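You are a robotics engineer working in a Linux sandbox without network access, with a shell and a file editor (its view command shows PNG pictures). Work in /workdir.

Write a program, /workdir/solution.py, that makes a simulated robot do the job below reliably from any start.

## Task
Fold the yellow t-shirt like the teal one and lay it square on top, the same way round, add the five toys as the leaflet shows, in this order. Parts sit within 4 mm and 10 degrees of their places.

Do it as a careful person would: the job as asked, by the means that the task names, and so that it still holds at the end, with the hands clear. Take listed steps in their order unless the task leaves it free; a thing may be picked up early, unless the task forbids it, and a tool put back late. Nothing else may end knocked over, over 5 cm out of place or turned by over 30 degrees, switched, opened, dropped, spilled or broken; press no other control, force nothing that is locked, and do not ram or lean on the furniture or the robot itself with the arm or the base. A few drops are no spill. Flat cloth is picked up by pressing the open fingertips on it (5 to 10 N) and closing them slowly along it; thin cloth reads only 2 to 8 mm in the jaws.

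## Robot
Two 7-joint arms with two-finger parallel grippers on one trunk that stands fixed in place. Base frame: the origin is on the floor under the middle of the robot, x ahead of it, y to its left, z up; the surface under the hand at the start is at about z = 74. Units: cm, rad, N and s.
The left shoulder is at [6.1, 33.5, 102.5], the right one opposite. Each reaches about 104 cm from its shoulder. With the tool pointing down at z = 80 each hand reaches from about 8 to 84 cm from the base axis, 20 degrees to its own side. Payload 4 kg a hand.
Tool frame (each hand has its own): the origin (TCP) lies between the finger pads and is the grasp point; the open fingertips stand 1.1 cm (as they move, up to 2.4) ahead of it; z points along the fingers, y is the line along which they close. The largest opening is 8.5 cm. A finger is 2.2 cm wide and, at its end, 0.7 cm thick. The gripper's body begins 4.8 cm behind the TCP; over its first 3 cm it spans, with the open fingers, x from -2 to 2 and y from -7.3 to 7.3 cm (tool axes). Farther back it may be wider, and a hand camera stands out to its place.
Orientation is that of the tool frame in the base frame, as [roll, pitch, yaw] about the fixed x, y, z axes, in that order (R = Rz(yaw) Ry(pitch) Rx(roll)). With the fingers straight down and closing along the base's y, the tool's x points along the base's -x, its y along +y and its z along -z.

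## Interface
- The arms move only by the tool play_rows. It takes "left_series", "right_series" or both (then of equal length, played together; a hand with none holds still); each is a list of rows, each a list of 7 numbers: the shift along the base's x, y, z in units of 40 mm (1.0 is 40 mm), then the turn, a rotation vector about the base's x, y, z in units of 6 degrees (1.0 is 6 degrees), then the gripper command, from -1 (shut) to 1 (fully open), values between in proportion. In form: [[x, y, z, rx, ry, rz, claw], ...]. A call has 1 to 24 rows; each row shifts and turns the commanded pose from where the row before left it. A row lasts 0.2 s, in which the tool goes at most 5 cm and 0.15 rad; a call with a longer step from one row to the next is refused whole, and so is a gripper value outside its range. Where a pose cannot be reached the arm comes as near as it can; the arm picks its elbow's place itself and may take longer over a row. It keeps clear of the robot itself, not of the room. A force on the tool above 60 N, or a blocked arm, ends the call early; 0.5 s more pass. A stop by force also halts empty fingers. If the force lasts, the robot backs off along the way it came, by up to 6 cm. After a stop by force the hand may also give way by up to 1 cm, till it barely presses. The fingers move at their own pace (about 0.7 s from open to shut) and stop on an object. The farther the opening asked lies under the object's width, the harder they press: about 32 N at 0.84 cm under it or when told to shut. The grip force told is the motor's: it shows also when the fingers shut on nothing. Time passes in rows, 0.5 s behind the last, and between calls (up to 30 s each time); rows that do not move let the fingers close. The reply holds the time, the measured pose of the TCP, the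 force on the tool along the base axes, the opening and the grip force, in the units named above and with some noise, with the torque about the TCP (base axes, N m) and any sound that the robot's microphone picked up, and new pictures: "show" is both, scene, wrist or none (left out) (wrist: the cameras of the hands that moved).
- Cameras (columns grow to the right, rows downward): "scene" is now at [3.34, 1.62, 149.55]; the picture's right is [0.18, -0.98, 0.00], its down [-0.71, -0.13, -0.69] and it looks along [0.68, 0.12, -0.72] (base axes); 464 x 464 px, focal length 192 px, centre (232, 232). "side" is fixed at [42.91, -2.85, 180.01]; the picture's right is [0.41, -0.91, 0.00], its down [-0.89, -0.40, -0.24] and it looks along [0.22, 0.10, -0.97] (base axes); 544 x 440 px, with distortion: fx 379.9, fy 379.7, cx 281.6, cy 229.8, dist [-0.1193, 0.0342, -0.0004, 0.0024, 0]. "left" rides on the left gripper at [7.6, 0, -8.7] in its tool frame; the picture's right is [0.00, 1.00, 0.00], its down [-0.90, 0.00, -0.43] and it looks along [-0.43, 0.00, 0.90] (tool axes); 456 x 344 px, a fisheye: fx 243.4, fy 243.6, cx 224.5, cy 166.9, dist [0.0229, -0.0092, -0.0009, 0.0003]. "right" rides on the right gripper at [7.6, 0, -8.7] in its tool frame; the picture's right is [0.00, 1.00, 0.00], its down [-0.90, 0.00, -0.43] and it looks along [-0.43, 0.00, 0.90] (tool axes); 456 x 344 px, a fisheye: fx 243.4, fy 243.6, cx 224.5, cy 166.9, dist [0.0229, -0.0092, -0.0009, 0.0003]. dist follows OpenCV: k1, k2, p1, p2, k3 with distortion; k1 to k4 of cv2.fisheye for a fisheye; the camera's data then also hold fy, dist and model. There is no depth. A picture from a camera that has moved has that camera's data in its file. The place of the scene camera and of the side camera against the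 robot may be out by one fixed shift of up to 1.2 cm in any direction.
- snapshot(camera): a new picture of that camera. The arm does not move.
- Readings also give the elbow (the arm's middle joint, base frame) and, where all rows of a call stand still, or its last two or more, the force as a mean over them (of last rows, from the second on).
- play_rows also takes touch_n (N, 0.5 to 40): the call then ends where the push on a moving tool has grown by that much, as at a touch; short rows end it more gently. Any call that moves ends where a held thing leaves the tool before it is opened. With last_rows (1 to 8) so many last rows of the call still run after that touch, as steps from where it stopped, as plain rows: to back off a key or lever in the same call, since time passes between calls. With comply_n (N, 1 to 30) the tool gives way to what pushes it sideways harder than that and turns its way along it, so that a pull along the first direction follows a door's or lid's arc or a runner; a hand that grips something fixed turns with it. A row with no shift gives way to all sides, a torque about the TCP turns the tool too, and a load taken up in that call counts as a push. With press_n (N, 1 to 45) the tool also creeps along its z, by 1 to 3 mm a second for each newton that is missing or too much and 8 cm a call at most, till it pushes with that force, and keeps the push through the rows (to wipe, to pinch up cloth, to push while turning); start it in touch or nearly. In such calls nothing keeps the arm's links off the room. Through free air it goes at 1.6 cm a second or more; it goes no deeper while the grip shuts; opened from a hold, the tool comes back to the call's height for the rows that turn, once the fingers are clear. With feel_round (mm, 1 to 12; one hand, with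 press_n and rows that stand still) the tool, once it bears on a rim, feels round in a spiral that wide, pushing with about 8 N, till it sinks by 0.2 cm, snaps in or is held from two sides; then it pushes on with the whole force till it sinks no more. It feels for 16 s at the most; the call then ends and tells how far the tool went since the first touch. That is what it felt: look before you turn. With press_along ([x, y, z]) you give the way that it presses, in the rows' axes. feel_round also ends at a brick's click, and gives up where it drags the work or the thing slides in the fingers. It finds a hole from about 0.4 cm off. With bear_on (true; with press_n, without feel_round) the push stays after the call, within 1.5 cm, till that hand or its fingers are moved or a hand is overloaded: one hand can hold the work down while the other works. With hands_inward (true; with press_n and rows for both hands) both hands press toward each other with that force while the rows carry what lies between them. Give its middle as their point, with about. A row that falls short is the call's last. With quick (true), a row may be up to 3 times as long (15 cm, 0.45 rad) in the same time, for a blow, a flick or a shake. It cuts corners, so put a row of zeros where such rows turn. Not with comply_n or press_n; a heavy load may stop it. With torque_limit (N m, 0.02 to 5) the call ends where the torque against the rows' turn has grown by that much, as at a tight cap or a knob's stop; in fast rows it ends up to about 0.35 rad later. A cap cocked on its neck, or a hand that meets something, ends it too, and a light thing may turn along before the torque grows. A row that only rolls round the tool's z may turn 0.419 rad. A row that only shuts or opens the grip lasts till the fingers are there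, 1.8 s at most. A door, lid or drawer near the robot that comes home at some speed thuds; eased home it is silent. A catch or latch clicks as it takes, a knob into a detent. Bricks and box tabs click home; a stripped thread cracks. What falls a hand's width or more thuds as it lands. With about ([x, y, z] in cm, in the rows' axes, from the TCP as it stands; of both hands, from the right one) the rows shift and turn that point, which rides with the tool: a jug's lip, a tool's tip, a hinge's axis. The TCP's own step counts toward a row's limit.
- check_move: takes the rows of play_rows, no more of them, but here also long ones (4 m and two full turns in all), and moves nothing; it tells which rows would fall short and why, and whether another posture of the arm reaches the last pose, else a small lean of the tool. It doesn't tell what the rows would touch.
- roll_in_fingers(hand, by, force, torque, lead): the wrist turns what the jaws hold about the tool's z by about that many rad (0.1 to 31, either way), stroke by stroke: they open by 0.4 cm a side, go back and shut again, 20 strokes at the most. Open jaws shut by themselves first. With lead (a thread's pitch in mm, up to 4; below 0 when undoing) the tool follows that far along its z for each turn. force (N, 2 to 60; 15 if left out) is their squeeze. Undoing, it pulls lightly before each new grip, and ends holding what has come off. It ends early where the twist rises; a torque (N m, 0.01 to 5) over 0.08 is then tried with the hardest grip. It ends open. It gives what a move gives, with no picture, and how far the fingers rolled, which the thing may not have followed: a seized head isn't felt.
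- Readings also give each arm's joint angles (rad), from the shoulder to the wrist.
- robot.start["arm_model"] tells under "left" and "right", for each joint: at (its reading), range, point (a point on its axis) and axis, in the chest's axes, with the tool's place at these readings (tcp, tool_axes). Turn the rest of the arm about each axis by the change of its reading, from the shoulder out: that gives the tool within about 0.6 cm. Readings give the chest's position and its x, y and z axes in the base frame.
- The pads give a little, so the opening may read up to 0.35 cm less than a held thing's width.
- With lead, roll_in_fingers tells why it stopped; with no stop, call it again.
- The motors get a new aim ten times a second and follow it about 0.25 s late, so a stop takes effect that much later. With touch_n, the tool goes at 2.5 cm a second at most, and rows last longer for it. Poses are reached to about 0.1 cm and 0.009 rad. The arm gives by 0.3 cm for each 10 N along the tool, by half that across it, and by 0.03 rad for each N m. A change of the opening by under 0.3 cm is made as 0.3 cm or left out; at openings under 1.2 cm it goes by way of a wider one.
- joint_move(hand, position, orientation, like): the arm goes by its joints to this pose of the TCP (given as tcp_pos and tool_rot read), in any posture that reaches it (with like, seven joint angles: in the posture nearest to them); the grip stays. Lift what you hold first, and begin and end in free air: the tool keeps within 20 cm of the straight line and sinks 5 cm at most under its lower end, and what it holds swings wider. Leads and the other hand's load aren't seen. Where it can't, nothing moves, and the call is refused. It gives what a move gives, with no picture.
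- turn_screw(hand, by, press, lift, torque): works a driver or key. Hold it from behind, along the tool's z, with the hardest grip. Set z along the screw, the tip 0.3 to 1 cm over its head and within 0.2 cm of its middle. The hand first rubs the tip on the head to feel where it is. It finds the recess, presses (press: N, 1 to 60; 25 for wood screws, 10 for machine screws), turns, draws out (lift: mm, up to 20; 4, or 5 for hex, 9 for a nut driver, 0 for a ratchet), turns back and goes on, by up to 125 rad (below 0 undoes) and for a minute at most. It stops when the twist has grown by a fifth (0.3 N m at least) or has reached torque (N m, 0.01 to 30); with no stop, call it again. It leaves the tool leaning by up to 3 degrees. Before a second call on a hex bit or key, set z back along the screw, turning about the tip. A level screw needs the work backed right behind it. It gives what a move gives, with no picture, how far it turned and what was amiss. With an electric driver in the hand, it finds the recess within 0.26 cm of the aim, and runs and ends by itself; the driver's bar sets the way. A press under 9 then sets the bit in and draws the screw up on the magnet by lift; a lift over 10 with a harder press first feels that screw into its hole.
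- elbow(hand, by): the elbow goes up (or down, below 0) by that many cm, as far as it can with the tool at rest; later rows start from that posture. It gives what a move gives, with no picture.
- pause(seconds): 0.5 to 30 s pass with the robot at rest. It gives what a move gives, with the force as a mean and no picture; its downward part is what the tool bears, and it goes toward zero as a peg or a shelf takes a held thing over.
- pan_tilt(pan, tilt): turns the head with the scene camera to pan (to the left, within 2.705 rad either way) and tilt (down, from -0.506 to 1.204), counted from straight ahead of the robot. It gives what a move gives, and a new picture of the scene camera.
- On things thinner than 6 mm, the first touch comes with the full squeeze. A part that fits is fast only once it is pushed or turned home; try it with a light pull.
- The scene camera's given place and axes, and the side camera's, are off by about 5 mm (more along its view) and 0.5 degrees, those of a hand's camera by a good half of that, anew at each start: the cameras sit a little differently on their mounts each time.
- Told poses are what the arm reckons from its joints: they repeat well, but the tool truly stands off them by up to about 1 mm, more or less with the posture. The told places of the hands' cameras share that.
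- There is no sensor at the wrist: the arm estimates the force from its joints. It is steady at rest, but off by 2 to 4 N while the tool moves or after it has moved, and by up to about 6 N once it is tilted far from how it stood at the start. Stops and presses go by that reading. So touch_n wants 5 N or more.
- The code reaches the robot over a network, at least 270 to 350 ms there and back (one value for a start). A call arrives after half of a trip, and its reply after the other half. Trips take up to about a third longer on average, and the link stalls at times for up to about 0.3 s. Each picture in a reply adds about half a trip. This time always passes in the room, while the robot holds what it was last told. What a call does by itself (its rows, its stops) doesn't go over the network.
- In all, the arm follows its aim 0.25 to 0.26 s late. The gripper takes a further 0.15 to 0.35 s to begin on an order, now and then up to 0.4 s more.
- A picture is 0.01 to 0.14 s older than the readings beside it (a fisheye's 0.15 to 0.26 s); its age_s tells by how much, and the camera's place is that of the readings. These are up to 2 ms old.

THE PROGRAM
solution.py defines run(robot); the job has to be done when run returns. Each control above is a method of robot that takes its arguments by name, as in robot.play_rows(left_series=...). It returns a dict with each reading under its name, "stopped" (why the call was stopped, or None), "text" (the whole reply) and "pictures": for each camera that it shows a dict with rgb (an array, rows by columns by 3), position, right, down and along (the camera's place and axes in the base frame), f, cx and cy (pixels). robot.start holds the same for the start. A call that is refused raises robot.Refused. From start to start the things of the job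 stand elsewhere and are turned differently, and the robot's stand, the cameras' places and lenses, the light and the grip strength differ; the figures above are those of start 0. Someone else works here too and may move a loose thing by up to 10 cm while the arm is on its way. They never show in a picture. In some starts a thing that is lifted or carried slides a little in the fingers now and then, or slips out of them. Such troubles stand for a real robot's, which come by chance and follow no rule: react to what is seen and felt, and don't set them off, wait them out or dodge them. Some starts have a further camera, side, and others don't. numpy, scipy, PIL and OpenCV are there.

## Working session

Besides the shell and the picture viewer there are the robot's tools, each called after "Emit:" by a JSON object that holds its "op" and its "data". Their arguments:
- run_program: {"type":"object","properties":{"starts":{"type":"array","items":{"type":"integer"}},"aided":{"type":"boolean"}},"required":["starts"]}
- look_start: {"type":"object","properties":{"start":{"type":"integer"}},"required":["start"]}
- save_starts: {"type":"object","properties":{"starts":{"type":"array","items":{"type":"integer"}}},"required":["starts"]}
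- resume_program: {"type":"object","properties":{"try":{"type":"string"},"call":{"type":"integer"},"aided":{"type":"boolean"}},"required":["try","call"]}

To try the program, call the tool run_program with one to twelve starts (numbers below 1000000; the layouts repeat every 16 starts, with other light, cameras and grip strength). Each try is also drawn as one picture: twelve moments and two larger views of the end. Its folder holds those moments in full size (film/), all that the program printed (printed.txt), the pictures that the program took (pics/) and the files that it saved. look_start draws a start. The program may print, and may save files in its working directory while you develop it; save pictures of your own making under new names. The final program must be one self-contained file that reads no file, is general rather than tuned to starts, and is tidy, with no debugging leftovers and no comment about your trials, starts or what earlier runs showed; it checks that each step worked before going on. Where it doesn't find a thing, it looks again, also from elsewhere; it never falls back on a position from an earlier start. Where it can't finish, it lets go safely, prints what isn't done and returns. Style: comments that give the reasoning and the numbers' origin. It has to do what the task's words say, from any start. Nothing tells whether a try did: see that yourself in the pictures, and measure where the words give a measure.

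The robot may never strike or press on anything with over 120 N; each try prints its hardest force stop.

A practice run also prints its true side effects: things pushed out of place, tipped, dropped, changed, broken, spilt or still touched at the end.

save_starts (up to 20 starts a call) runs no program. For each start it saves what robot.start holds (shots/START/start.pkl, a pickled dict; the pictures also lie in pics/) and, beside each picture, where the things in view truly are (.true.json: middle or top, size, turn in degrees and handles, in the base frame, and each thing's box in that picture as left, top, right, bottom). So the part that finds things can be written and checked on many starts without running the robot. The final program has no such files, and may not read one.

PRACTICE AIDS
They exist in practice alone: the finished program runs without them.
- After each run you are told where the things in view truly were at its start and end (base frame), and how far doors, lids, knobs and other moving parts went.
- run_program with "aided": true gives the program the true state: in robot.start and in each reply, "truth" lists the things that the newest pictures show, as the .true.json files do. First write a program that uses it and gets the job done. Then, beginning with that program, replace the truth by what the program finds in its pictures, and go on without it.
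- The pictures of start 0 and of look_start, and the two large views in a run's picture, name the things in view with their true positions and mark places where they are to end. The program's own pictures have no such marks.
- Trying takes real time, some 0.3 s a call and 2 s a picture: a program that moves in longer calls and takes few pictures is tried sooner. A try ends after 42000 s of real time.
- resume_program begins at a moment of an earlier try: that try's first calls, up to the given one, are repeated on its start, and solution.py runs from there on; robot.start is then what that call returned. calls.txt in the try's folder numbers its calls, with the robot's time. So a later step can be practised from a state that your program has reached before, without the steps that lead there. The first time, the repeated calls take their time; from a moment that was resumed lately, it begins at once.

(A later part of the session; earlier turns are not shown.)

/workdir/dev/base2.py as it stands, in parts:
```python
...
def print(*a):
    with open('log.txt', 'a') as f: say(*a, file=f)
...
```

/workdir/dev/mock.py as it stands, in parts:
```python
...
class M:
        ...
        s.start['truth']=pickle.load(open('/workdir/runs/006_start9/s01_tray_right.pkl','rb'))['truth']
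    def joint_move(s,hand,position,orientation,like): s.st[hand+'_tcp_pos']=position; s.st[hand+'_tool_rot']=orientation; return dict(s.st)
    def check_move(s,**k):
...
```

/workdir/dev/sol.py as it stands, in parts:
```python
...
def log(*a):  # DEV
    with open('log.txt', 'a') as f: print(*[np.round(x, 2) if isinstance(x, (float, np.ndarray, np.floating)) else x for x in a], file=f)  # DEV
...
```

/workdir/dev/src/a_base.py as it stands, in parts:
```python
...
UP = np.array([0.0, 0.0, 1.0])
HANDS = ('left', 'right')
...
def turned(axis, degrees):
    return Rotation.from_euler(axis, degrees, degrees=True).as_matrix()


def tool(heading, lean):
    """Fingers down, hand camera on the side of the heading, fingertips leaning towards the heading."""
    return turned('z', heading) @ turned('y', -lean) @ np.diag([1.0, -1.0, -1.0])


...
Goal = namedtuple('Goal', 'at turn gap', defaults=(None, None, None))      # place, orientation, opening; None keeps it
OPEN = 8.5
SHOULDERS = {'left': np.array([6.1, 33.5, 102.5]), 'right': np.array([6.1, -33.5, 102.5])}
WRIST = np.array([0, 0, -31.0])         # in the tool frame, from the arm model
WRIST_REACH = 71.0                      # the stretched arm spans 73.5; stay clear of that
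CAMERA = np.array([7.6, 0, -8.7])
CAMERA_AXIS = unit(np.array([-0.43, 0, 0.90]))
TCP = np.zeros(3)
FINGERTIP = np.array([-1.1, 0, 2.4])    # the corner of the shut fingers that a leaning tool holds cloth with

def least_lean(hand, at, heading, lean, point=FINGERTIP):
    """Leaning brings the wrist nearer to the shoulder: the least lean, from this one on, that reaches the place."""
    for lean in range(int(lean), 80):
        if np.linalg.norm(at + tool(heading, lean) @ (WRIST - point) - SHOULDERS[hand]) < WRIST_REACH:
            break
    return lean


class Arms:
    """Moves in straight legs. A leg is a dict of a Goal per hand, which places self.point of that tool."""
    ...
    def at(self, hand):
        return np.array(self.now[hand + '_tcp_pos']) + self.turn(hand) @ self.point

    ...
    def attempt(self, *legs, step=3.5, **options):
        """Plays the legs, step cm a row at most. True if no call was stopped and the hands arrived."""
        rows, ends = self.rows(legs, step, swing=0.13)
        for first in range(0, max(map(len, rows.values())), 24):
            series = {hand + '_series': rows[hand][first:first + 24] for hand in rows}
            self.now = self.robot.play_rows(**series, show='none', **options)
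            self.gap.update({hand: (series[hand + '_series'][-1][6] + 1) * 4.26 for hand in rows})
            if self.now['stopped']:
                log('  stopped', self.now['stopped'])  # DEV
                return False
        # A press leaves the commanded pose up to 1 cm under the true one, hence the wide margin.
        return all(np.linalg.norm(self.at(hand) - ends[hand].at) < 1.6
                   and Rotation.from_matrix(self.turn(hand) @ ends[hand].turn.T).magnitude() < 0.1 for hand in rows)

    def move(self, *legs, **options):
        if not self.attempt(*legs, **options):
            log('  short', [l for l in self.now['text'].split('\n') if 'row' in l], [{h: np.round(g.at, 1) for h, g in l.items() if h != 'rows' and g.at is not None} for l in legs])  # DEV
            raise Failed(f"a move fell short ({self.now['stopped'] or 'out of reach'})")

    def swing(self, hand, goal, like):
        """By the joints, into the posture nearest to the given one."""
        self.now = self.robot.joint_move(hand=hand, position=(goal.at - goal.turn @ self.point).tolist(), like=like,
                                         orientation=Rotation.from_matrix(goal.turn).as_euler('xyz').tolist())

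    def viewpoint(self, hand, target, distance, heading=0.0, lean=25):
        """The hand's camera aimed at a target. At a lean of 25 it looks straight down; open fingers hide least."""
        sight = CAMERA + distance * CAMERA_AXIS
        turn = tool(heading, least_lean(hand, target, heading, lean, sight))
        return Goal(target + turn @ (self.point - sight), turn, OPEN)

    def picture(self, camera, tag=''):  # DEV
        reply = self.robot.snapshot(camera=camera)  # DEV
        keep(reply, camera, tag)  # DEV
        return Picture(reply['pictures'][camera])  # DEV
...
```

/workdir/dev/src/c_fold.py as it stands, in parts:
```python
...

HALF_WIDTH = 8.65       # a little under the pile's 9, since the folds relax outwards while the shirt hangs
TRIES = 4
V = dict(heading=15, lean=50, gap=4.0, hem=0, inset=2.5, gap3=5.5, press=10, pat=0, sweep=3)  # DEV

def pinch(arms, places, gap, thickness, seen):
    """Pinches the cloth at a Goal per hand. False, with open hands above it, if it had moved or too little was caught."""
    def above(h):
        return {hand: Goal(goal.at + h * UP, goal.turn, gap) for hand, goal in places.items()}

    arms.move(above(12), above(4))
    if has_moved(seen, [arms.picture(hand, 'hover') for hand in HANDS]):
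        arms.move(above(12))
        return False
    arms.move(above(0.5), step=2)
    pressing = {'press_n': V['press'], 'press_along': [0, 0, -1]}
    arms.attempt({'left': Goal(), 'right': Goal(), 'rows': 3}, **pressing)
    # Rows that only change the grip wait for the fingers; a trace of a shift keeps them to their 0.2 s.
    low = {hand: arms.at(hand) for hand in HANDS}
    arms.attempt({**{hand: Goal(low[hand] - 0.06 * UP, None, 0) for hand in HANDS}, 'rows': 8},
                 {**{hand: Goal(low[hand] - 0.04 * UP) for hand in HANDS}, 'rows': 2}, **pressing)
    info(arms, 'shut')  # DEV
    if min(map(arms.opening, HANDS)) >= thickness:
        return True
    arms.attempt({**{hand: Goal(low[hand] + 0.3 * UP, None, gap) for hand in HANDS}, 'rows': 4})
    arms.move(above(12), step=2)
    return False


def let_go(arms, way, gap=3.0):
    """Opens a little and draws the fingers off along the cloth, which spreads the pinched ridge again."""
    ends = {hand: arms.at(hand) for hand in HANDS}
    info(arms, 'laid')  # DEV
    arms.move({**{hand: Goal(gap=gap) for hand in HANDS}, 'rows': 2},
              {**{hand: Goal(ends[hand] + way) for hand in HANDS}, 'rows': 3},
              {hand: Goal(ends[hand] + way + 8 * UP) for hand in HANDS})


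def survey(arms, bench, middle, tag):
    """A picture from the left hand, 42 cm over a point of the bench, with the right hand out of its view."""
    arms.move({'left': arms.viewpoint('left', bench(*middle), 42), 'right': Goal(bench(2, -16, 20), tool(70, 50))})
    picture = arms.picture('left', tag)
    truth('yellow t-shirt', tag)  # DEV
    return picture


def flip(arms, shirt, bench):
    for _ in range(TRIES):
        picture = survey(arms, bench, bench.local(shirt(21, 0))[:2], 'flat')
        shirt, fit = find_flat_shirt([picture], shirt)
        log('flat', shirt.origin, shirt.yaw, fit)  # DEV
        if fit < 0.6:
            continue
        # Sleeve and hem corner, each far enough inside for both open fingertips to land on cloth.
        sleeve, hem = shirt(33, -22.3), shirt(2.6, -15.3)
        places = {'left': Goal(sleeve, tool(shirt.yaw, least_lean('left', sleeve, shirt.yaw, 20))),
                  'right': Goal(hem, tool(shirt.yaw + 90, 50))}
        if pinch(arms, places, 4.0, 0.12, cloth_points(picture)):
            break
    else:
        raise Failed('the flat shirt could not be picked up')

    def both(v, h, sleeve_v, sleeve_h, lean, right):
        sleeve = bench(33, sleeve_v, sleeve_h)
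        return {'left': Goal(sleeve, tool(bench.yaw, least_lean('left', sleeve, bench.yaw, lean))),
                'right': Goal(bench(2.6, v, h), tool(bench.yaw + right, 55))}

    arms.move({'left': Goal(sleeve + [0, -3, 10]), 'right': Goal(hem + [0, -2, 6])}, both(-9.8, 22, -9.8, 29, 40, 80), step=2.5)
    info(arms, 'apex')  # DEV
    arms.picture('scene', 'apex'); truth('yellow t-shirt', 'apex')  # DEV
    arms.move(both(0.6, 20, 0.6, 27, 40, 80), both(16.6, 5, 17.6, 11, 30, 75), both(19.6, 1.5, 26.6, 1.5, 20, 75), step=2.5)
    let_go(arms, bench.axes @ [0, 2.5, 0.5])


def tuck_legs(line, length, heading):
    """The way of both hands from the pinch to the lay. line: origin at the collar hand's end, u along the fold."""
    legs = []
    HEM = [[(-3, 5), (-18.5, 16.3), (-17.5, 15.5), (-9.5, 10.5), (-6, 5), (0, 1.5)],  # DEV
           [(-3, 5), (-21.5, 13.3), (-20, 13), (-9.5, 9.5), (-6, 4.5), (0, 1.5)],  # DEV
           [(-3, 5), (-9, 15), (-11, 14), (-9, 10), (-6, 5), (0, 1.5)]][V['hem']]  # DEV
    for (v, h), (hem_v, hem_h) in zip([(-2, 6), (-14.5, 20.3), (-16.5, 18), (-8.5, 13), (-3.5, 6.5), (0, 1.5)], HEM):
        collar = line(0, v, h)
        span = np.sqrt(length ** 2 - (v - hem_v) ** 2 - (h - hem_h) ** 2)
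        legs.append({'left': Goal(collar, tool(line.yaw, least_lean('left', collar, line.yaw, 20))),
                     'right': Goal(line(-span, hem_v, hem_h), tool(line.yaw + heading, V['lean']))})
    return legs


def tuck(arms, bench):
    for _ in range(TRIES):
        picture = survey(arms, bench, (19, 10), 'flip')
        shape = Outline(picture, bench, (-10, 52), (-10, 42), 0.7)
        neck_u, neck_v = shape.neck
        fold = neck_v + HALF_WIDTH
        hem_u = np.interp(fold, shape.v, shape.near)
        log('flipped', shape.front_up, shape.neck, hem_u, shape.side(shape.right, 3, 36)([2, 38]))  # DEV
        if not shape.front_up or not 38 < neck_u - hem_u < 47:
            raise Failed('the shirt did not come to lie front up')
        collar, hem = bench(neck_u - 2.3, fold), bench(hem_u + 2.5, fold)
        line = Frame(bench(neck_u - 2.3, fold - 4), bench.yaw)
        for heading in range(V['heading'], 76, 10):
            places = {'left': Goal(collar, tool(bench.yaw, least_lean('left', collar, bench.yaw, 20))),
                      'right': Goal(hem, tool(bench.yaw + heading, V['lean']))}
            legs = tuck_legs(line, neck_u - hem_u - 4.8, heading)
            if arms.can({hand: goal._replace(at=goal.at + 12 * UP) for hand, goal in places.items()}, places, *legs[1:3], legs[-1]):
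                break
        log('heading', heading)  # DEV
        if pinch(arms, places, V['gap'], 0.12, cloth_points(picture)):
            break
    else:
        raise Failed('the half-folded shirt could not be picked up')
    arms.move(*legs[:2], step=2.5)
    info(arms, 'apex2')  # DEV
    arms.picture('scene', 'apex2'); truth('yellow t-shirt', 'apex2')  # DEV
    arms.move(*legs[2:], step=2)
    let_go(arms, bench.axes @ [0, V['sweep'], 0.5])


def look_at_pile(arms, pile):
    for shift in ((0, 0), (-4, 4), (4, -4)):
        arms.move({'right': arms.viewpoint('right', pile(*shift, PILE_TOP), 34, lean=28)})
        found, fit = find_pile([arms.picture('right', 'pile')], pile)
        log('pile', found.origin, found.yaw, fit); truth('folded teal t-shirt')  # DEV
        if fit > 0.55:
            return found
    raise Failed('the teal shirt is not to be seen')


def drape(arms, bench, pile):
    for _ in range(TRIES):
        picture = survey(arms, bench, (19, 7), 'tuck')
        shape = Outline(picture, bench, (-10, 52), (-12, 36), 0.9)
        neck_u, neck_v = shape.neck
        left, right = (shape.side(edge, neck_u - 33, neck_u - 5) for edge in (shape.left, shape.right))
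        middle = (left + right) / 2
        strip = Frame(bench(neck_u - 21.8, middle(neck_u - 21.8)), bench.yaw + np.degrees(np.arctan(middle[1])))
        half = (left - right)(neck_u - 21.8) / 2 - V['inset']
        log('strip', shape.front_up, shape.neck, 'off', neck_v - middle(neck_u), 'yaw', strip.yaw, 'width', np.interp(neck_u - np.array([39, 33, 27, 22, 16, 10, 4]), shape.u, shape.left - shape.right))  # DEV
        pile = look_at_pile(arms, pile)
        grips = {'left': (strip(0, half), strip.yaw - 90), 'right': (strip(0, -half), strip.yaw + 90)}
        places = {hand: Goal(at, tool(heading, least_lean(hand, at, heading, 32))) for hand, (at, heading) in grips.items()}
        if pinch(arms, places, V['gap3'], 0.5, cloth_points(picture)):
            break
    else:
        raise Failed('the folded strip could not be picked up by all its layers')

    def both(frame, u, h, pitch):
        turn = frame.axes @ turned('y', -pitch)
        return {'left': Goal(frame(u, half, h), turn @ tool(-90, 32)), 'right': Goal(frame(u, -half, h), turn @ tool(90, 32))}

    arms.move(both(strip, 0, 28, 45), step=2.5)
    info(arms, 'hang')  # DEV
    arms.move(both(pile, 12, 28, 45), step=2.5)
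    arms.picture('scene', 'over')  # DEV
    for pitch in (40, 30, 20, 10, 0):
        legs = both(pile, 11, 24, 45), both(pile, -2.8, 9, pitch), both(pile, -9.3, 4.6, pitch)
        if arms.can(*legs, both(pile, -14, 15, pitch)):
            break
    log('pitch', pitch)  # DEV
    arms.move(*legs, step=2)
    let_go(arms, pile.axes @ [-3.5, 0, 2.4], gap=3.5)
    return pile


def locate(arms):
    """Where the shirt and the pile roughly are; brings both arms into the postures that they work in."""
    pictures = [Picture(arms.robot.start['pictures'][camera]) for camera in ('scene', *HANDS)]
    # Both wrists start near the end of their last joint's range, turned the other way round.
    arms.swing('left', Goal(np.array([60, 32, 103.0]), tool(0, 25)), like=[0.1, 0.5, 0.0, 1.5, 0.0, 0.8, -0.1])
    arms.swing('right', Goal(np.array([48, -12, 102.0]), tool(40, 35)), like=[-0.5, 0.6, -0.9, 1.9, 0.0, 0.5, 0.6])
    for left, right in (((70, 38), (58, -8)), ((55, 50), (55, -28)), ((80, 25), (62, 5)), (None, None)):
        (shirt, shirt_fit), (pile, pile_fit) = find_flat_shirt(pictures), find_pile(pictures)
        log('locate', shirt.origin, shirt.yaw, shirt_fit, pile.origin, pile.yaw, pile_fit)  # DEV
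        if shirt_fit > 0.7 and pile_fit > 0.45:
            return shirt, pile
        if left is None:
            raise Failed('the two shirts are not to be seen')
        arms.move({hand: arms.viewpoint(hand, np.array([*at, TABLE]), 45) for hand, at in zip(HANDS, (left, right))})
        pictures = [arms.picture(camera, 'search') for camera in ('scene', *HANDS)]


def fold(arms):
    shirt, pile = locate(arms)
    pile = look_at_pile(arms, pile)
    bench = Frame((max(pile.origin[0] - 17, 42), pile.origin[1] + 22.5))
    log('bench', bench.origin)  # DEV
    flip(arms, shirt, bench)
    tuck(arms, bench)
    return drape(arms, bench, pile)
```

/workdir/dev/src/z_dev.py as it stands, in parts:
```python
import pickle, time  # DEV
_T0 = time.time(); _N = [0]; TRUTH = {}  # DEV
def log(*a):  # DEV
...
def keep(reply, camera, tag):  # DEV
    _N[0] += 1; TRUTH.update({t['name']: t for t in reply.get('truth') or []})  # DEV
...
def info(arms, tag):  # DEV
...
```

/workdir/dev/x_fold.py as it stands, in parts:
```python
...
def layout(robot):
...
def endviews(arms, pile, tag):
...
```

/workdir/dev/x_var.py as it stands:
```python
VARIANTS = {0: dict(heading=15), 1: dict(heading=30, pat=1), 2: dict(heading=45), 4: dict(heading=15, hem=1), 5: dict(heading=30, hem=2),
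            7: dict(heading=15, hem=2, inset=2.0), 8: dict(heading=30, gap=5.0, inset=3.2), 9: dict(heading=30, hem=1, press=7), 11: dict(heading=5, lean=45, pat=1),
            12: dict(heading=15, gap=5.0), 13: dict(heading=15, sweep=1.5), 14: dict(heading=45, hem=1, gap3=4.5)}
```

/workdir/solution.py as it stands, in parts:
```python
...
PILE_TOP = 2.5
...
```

View /workdir/view/a.png

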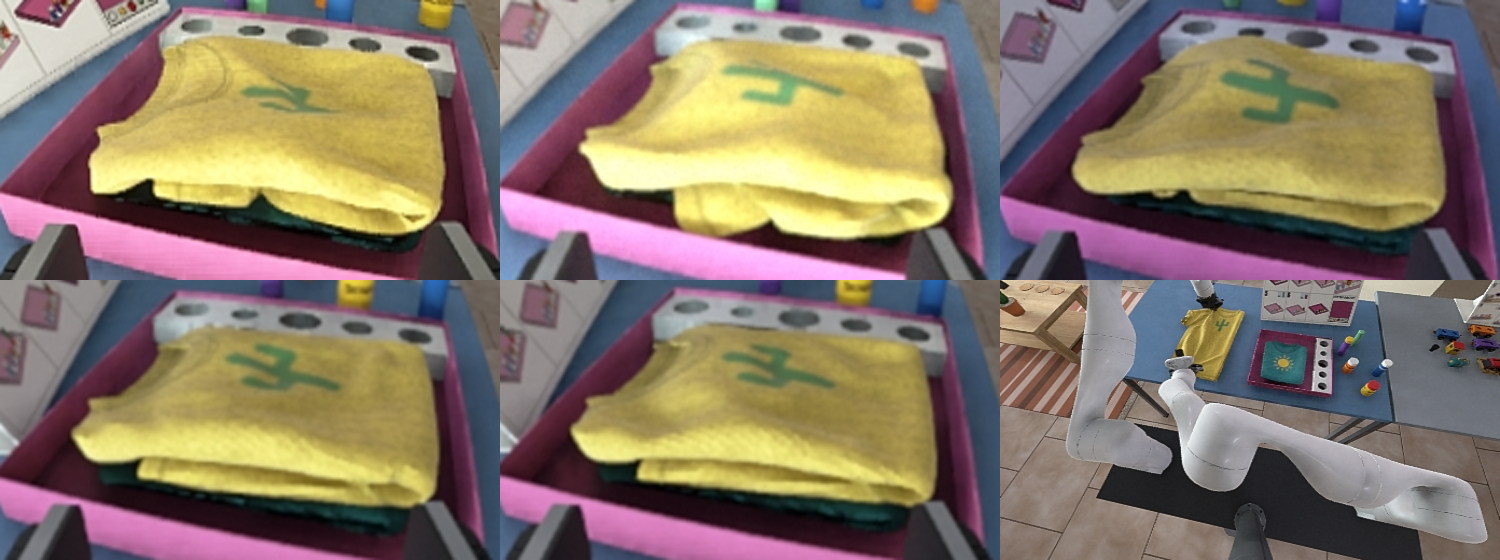

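```bash
cd /workdir; cat > dev/rep.py <<'E'
import sys,glob,re,numpy as np
np.set_printoptions(precision=1,suppress=True,linewidth=200)
for d in sorted(glob.glob(f'runs/{sys.argv[1]}_start*'), key=lambda d: int(d.split('start')[1])):
    L=open(d+'/log.txt').read(); b=np.array([float(x) for x in re.search(r'bench \[([^\]]*)\]',L).group(1).split()])
    for tag in sys.argv[2:]:
        m=re.search(r'TRUTH '+tag+r' yellow t-shirt (.*)',L)
        if not m: continue
        t=eval(m.group(1)); o=b
        if tag=='end':
            c=np.array([float(x) for x in re.findall(r'pile \[([^\]]*)\]',L)[-1].split()]); o=np.array([round((c[0] + .1) / 5) * 5 - .1, round((c[1] + 2.3) / 5) * 5 - 2.3,76.5])
        print(f"{d.split('start')[1]:>3} {tag:5} top {t['top_z']-o[2]:.1f} open {t['lies_open']} neck",np.array(t['neck'])-o,'corners',*(np.array(t['own_corners'])-o))
E
python dev/rep.py 008 apex2 tuck end
```

```text
  0 apex2 top 20.6 open 0.35 neck [41.1 -2.1 12.5] corners [ 0.2 -5.2  8.2] [-2.2  0.2  0.2] [30.4 12.6  1. ] [34.5  0.2  4.9]
  0 tuck  top 2.9 open 0.48 neck [40.5  4.9  0.2] corners [-0.5  6.5  0.3] [-2.8  2.8  0.2] [30.6 12.6  0.5] [33.1  3.9  0.8]
  0 end   top 4.2 open 0.27 neck [10.  -1.   0.4] corners [6.6 4.3 1.2] [ 9.3 -4.8  0.6] [3.1 3.9 1.6] [ 6.1 -2.3  0.5]
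  2 apex2 top 20.6 open 0.34 neck [42.2 -2.9 12.8] corners [ 1.9 -6.1  8.7] [0.9 2.6 0.6] [33.5 11.9  1. ] [34.  -0.1  5.5]
  2 tuck  top 3.7 open 0.49 neck [42.   5.6  0.2] corners [1.1 5.6 0.3] [0.  5.1 0.3] [33.8 11.9  0.6] [35.   2.4  0.5]
  2 end   top 4.7 open 0.32 neck [11.6 -1.8 -0.6] corners [1.2 2.4 1.2] [ 6.3 -5.3  0.1] [7.4 0.5 0.1] [7.5 0.9 1.4]
  5 apex2 top 20.8 open 0.35 neck [42.  -2.1 12.8] corners [1.  3.8 7.8] [0.4 7.5 0.2] [34.5 15.   1.1] [36.   1.1  5.3]
  5 tuck  top 3.0 open 0.44 neck [41.6  6.3  0.2] corners [-0.2  7.4  0.7] [0.2 9.6 0.1] [34.9 14.5  0.7] [34.6  2.7  0.6]
  7 apex2 top 20.5 open 0.3 neck [41.6 -1.1 12.7] corners [1.5 5.2 8.5] [-0.2  5.7  0.3] [34.3  4.7  1. ] [35.7  1.4  5. ]
  7 tuck  top 3.5 open 0.46 neck [41.6  7.4  0.2] corners [-0.3  8.1  0.2] [-0.4  6.6  0.2] [34.1  4.6  0.5] [35.   4.1  0.4]
  8 apex2 top 21.0 open 0.29 neck [41.8 -1.4 13.3] corners [ 0.6 -4.9 10.2] [-1.2 -1.3  0.2] [34.   2.8  0.6] [35.2  0.   5.3]
  8 tuck  top 3.6 open 0.5 neck [41.3  6.   0.2] corners [0.5 9.4 0.2] [-1.8  0.3  0.2] [33.2  2.8  0.5] [34.3  2.1  0.5]
  8 end   top 4.2 open 0.29 neck [10.1  0.   0.1] corners [4.2 6.6 0.2] [ 7.3 -3.7  0.1] [ 4.2 -0.8  2.1] [ 5.6 -0.4  1.3]
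  9 apex2 top 20.9 open 0.38 neck [42.9 -1.  13.2] corners [ 2.1 -7.8  6.4] [0.9 3.3 0.2] [37.1  5.8  1.2] [34.4  1.9  6.3]
  9 tuck  top 3.0 open 0.48 neck [41.7  6.6  0.2] corners [0.  7.7 0.2] [-0.1  6.3  0.1] [35.9  4.5  0.9] [32.9  4.2  1.1]
  9 end   top 3.8 open 0.28 neck [11.2  0.1  0.2] corners [6.4 3.  0.3] [ 6.3 -2.   0.1] [ 6.9 -2.7  1.4] [ 4.3 -3.   2.4]
 11 apex2 top 20.8 open 0.35 neck [40.5 -1.8 13. ] corners [-0.  -5.5  7.3] [-2.5 -0.4  0.2] [29.8 12.1  1. ] [34.8  0.1  5.2]
 11 tuck  top 2.9 open 0.49 neck [40.5  4.8  0.2] corners [-0.   4.1  0.2] [-2.5  2.7  0.2] [30.2 12.1  0.3] [33.8  3.2  1.4]
 11 end   top 3.9 open 0.29 neck [10.6 -1.9  0.1] corners [5.6 1.9 1.2] [ 7.6 -4.   0.1] [3.2 3.4 1.7] [ 6.7 -2.5  0.7]
 12 apex2 top 21.3 open 0.32 neck [41.4 -1.3 12.9] corners [ 2.1 -4.5  8.7] [-0.2  2.4  0.8] [33.2  2.7  1.3] [35.5  3.8  6.6]
 12 tuck  top 3.8 open 0.48 neck [41.3  6.7  0.2] corners [1.1 6.  0.4] [-1.2  3.   0.7] [32.8  2.9  0.9] [35.4  5.5  0.7]
 14 apex2 top 20.7 open 0.38 neck [40.9 -2.2 12.9] corners [ 1.5 -7.8  4.6] [-1.4  0.8  0.3] [31.1 12.8  1.3] [34.2  0.5  6.1]
 14 tuck  top 3.1 open 0.48 neck [40.3  6.   0.2] corners [-0.9  8.2  0.2] [-2.4  5.   0.2] [31.5 12.3  0.5] [33.7  2.4  0.5]
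```

```bash
cd /workdir; python - <<'E'
p='dev/src/c_fold.py'; s=open(p).read()
s=s.replace("HALF_WIDTH = 8.65       # a little under the pile's 9, since the folds relax outwards while the shirt hangs","FOLD_LINE = 9.3         # from the shirt's middle; the fold comes out 0.6 inside the pinch, for a strip 17.5 wide")
s=s.replace("V = dict(heading=15, lean=50, gap=4.0, hem=0, inset=2.5, gap3=5.5, press=10, pat=0, sweep=3)","V = dict(heading=15, lean=48, gap=4.0, inset=4.5, lean3=40, gap3=5.5, press=10, pat=0, sweep=3, x=46.5, rel=1.5, roll=0, wide=0, steep=1)")
s=s.replace("""    arms.move(above(12), above(4))
""","""    # One hand after the other: where the right arm has to pass under the left one, the left must be there first.
    for hand in HANDS:
        arms.move({hand: above(10)[hand]})
    arms.move(above(4))
""").replace("above(12)","above(10)")
s=s.replace("""    if min(map(arms.opening, HANDS)) >= thickness:
        return True
""","""    if min(map(arms.opening, HANDS)) >= thickness:
        arms.move({hand: Goal(arms.at(hand) + 2.5 * UP) for hand in HANDS}, step=0.7)
        return True
""")
s=s.replace("""              {**{hand: Goal(ends[hand] + way) for hand in HANDS}, 'rows': 3},
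              {hand: Goal(ends[hand] + way + 8 * UP) for hand in HANDS})""","""              {**{hand: Goal(ends[hand] + way) for hand in HANDS}, 'rows': 3},
              {hand: Goal(ends[hand] + way + 7 * UP) for hand in HANDS})""")
s=s.replace("""    arms.move({'left': arms.viewpoint('left', bench(*middle), 42), 'right': Goal(bench(2, -16, 20), tool(70, 50))})
""","""    arms.move({'right': Goal(bench(2, -16, 20), tool(70, 50))})
    arms.move({'left': arms.viewpoint('left', bench(*middle), 42)})
""")
s=s.replace("""    arms.move(both(0.6, 20, 0.6, 27, 40, 80), both(16.6, 5, 17.6, 11, 30, 75), both(19.6, 1.5, 26.6, 1.5, 20, 75), step=2.5)
""","""    end = both(19.6, 1.5, 26.6 - (V['rel'] - 1.5) * 0.15, V['rel'], 20, 75)
    if V['roll']: end['left'] = end['left']._replace(turn=turned('x', -V['roll']) @ tool(0, least_lean('left', end['left'].at + [0, 20, -8], 0, 25)))  # DEV
    arms.move(both(0.6, 20, 0.6, 27, 40, 80), both(16.6, 5, 17.6, 11, 30, 75), end, step=2.5)
""")
old=s[s.index("    HEM = [["):s.index("        collar = line(0, v, h)")]
s=s.replace(old,"""    w = V['wide']  # DEV
    COLLAR = [(-1.5, 9), (-6, 18), (-17.6 - w, 19), (-20 - w, 15), (-12, 10.5), (-5, 5.5), (0, 1.5)]
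    HEM = [(-2.5, 6), (-9, 13), (-22.5 - w, 15.5), (-22 - w, 13), (-12.5, 9), (-6, 4.5), (0, 1.5)]
    if V['steep'] == 2: COLLAR[:2] = (0.5, 9), (-3, 19.5); HEM[:2] = (-1.5, 7), (-7, 14.5)  # DEV
    for (v, h), (hem_v, hem_h) in zip(COLLAR, HEM):
""")
s=s.replace("fold = neck_v + HALF_WIDTH","fold = neck_v + FOLD_LINE").replace("fold - 4), bench.yaw)","fold - 2.5), bench.yaw)")
s=s.replace("""goal.at + 12 * UP) for hand, goal in places.items()}, places, *legs[1:3], legs[-1]):""","""goal.at + 10 * UP) for hand, goal in places.items()}, places, *legs[1:4], legs[-1]):""")
s=s.replace("arms.move(*legs[:2], step=2.5)","arms.move(*legs[:3], step=2.5)").replace("arms.move(*legs[2:], step=2)","arms.move(*legs[3:], step=2)")
s=s.replace("""def look_at_pile(arms, pile):
    for shift in ((0, 0), (-4, 4), (4, -4)):
        arms.move({'right': arms.viewpoint('right', pile(*shift, PILE_TOP), 34, lean=28)})
""","""def look_at_pile(arms, pile):
    for shift in ((0, 0), (-4, 4), (4, -4)):
        arms.swing('right', arms.viewpoint('right', pile(*shift, PILE_TOP), 34, heading=20, lean=28))
        arms.move({'right': Goal(gap=OPEN), 'rows': 2})
""")
s=s.replace("neck_u - 21.8","neck_u - 21.3")
s=s.replace("least_lean(hand, at, heading, 32)","least_lean(hand, at, heading, V['lean3'])").replace("tool(-90, 32)","tool(-90, V['lean3'])").replace("tool(90, 32)","tool(90, V['lean3'])")
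old=s[s.index("    for pitch in (40, 30"):s.index("    log('pitch'")]
s=s.replace(old,"""    # Pitched fingers lay the fold down level, but near the robot the elbow cannot bend enough for that.
    for pitch in range(40, -20, -5):
        if all(wrist_distance(hand, goal.at, goal.turn) > WRIST_NEAREST for hand, goal in both(pile, -13, 7, pitch).items()):
            break
    legs = both(pile, 11, 24, 45), both(pile, -2.8, 9, pitch), both(pile, -9.1, 4.6, pitch)
""")
s=s.replace("""    arms.swing('left', Goal(np.array([60, 32, 103.0]), tool(0, 25)), like=[0.1, 0.5, 0.0, 1.5, 0.0, 0.8, -0.1])
    arms.swing('right', Goal(np.array([48, -12, 102.0]), tool(40, 35)), like=[-0.5, 0.6, -0.9, 1.9, 0.0, 0.5, 0.6])
""","""    arms.swing('left', Goal(np.array([60, 32, 103.0]), tool(0, 25)))
    arms.swing('right', Goal(np.array([48, -12, 102.0]), tool(20, 30)))
""")
s=s.replace("max(pile.origin[0] - 17, 42)","max(pile.origin[0] - 17, V['x'])")
open(p,'w').write(s)
p='dev/src/a_base.py'; s=open(p).read()
s=s.replace("""WRIST_REACH = 71.0                      # the stretched arm spans 73.5; stay clear of that
""","""WRIST_REACH = 71.0                      # the stretched arm spans 73.5
WRIST_NEAREST = 26.5                    # the elbow's end stop keeps the wrist 24 from the shoulder
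POSTURE = {'left': [0.1, 0.5, 0.0, 1.5, 0.0, 0.8, -0.1], 'right': [-0.3, 0.5, -0.7, 1.8, 0.1, 0.5, 0.2]}   # elbows up
""")
s=s.replace("""def least_lean(""","""def wrist_distance(hand, at, turn, point=FINGERTIP):
    return np.linalg.norm(at + turn @ (WRIST - point) - SHOULDERS[hand])


def least_lean(""").replace("np.linalg.norm(at + tool(heading, lean) @ (WRIST - point) - SHOULDERS[hand]) < WRIST_REACH","wrist_distance(hand, at, tool(heading, lean), point) < WRIST_REACH")
s=s.replace('''    def swing(self, hand, goal, like):
        """By the joints, into the posture nearest to the given one."""
        self.now = self.robot.joint_move(hand=hand, position=(goal.at - goal.turn @ self.point).tolist(), like=like,
                                         orientation=Rotation.from_matrix(goal.turn).as_euler('xyz').tolist())''','''    def swing(self, hand, goal):
        """By the joints, which also brings the arm back into its easy posture."""
        self.now = self.robot.joint_move(hand=hand, position=(goal.at - goal.turn @ self.point).tolist(), like=POSTURE[hand],
                                         orientation=Rotation.from_matrix(goal.turn).as_euler('xyz').tolist())''')
s=s.replace("""            self.gap.update({hand: (series""","""            joints(self.now, series)  # DEV
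            self.gap.update({hand: (series""")
open(p,'w').write(s)
open('dev/src/z_dev.py','a').write('''def joints(L, series):  # DEV
    with open('joints.txt', 'a') as f: print(L['t'], len(list(series.values())[0]), *[x for h in HANDS if h + '_series' in series for x in (h[0], np.round(L[h + '_tcp_pos'], 1).tolist(), np.round(L[h + '_joint angles'], 2).tolist(), np.round(L[h + '_elbow']).tolist(), L[h + '_ft_force'])], L['stopped'] or '', file=f)  # DEV
''')
E
cat > dev/x_dry.py <<'E'
class Outline:
    def __init__(s, picture, frame, u, v, h):
        s.front_up = True; s.neck = np.array([40.8, 7.2]); s.v = np.array([-5., 30]); s.u = np.array([-5., 50]); s.near = np.array([-.3, -.3]); s.left = np.array([16., 16]); s.right = np.array([-1.5, -1.5])
    def side(s, e, a, b): return np.poly1d([1e-6, e[0]])
_n = [0]
def pinch(arms, places, gap, thickness, seen):
    above = lambda h: {hand: Goal(goal.at + h * UP, goal.turn, gap) for hand, goal in places.items()}
    for hand in HANDS: arms.move({hand: above(10)[hand]})
    arms.move(above(1.3)); _n[0] += 1
    if _n[0] == 2:
        log('ROWS', arms.now['t'])
        if V.get('old'):
            for i in range(3): arms.move({h: Goal(arms.at(h) + [0, -2, 1.4]) for h in HANDS})
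        else:
            for i in range(2): arms.move({h: Goal(arms.at(h) + [0, 0, 1.2]) for h in HANDS})
    return True
def run(robot):
    arms = Arms(robot); k = layout(robot); V.update({1: dict(old=1, x=42, heading=30, lean=50), 4: dict(old=1, x=42, heading=25, lean=50), 0: dict(roll=40, rel=5), 13: dict(roll=40, rel=5, inset=5.5, lean3=45), 11: dict(inset=5.5, lean3=45)}.get(k, {})); log(k, V)
    try:
        pile = fold(arms); endviews(arms, pile, 'end')
    except Failed as e:
        print('FAILED', e); info(arms, 'failed'); arms.picture('scene', 'failed')
E
python dev/build.py dev solution.py dev/x_fold.py dev/x_var.py; sed -i 's/def joint_move(s,hand,position,orientation,like)/def joint_move(s,hand,position,orientation,like=None)/' dev/mock.py; python dev/mock.py | grep -v TRUTH | cut -c1-130 | tail -12; python dev/build.py dev solution.py dev/x_fold.py dev/x_dry.py;  python dev/mock.py | tail -1 | cut -c1-100
```

```text
  bare 0 of 758
shut t=46.599999999999994 real=0 l [80.7 29.6 74.5] 0.6 0.1 r [46.2 29.6 74.5] 0.6 0.1
apex2 t=51.8 real=0 l [80.7  9.5 93. ] 0.6 0.1 r [46.7  4.6 89.5] 0.6 0.1
laid t=56.199999999999996 real=0 l [80.7 27.1 75.5] 0.6 0.1 r [46.2 27.1 75.5] 0.6 0.1
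strip True [37.49  3.8 ] off 0.15 yaw 2.77 width [23.89 21.71 19.11 18.8  18.6  18.2  18.09]
pile [60.39 -7.   74.  ] 0.33 0.7
  bare 0 of 560
shut t=77.4 real=1 l [62.4 23.1 74.5] 0.6 0.1 r [62.9 13.1 74.5] 0.6 0.1
hang t=82.0 real=1 l [ 62.4  23.1 102. ] 0.6 0.1 r [ 62.9  13.1 102. ] 0.6 0.1
pitch 30
laid t=89.4 real=1 l [51.3 -2.  78.6] 0.6 0.1 r [ 51.3 -12.1  78.6] 0.6 0.1
```

```bash
cd /workdir && ls dev dev/src runs | head -120
```

```text
dev:
base.py
base2.py
build.py
cam.py
colstat.py
e1.py
e2.py
e3.py
e4.py
e5.py
mock.py
mont.py
rep.py
sol.py
src
stage.py
t_cloth.py
x_dry.py
x_fold.py
x_var.py

dev/src:
a_base.py
b_seecloth.py
c_fold.py
z_dev.py

runs:
002_start0
003_start12
004_start0
004_start11
004_start13
004_start6
005_start0
005_start11
005_start12
005_start2
005_start5
005_start7
005_start8
005_start9
006_start0
006_start1
006_start13
006_start20
006_start26
006_start3
006_start8
006_start9
007_start0
007_start11
007_start13
007_start9
008_start0
008_start1
008_start11
008_start12
008_start13
008_start14
008_start2
008_start4
008_start5
008_start7
008_start8
008_start9
```

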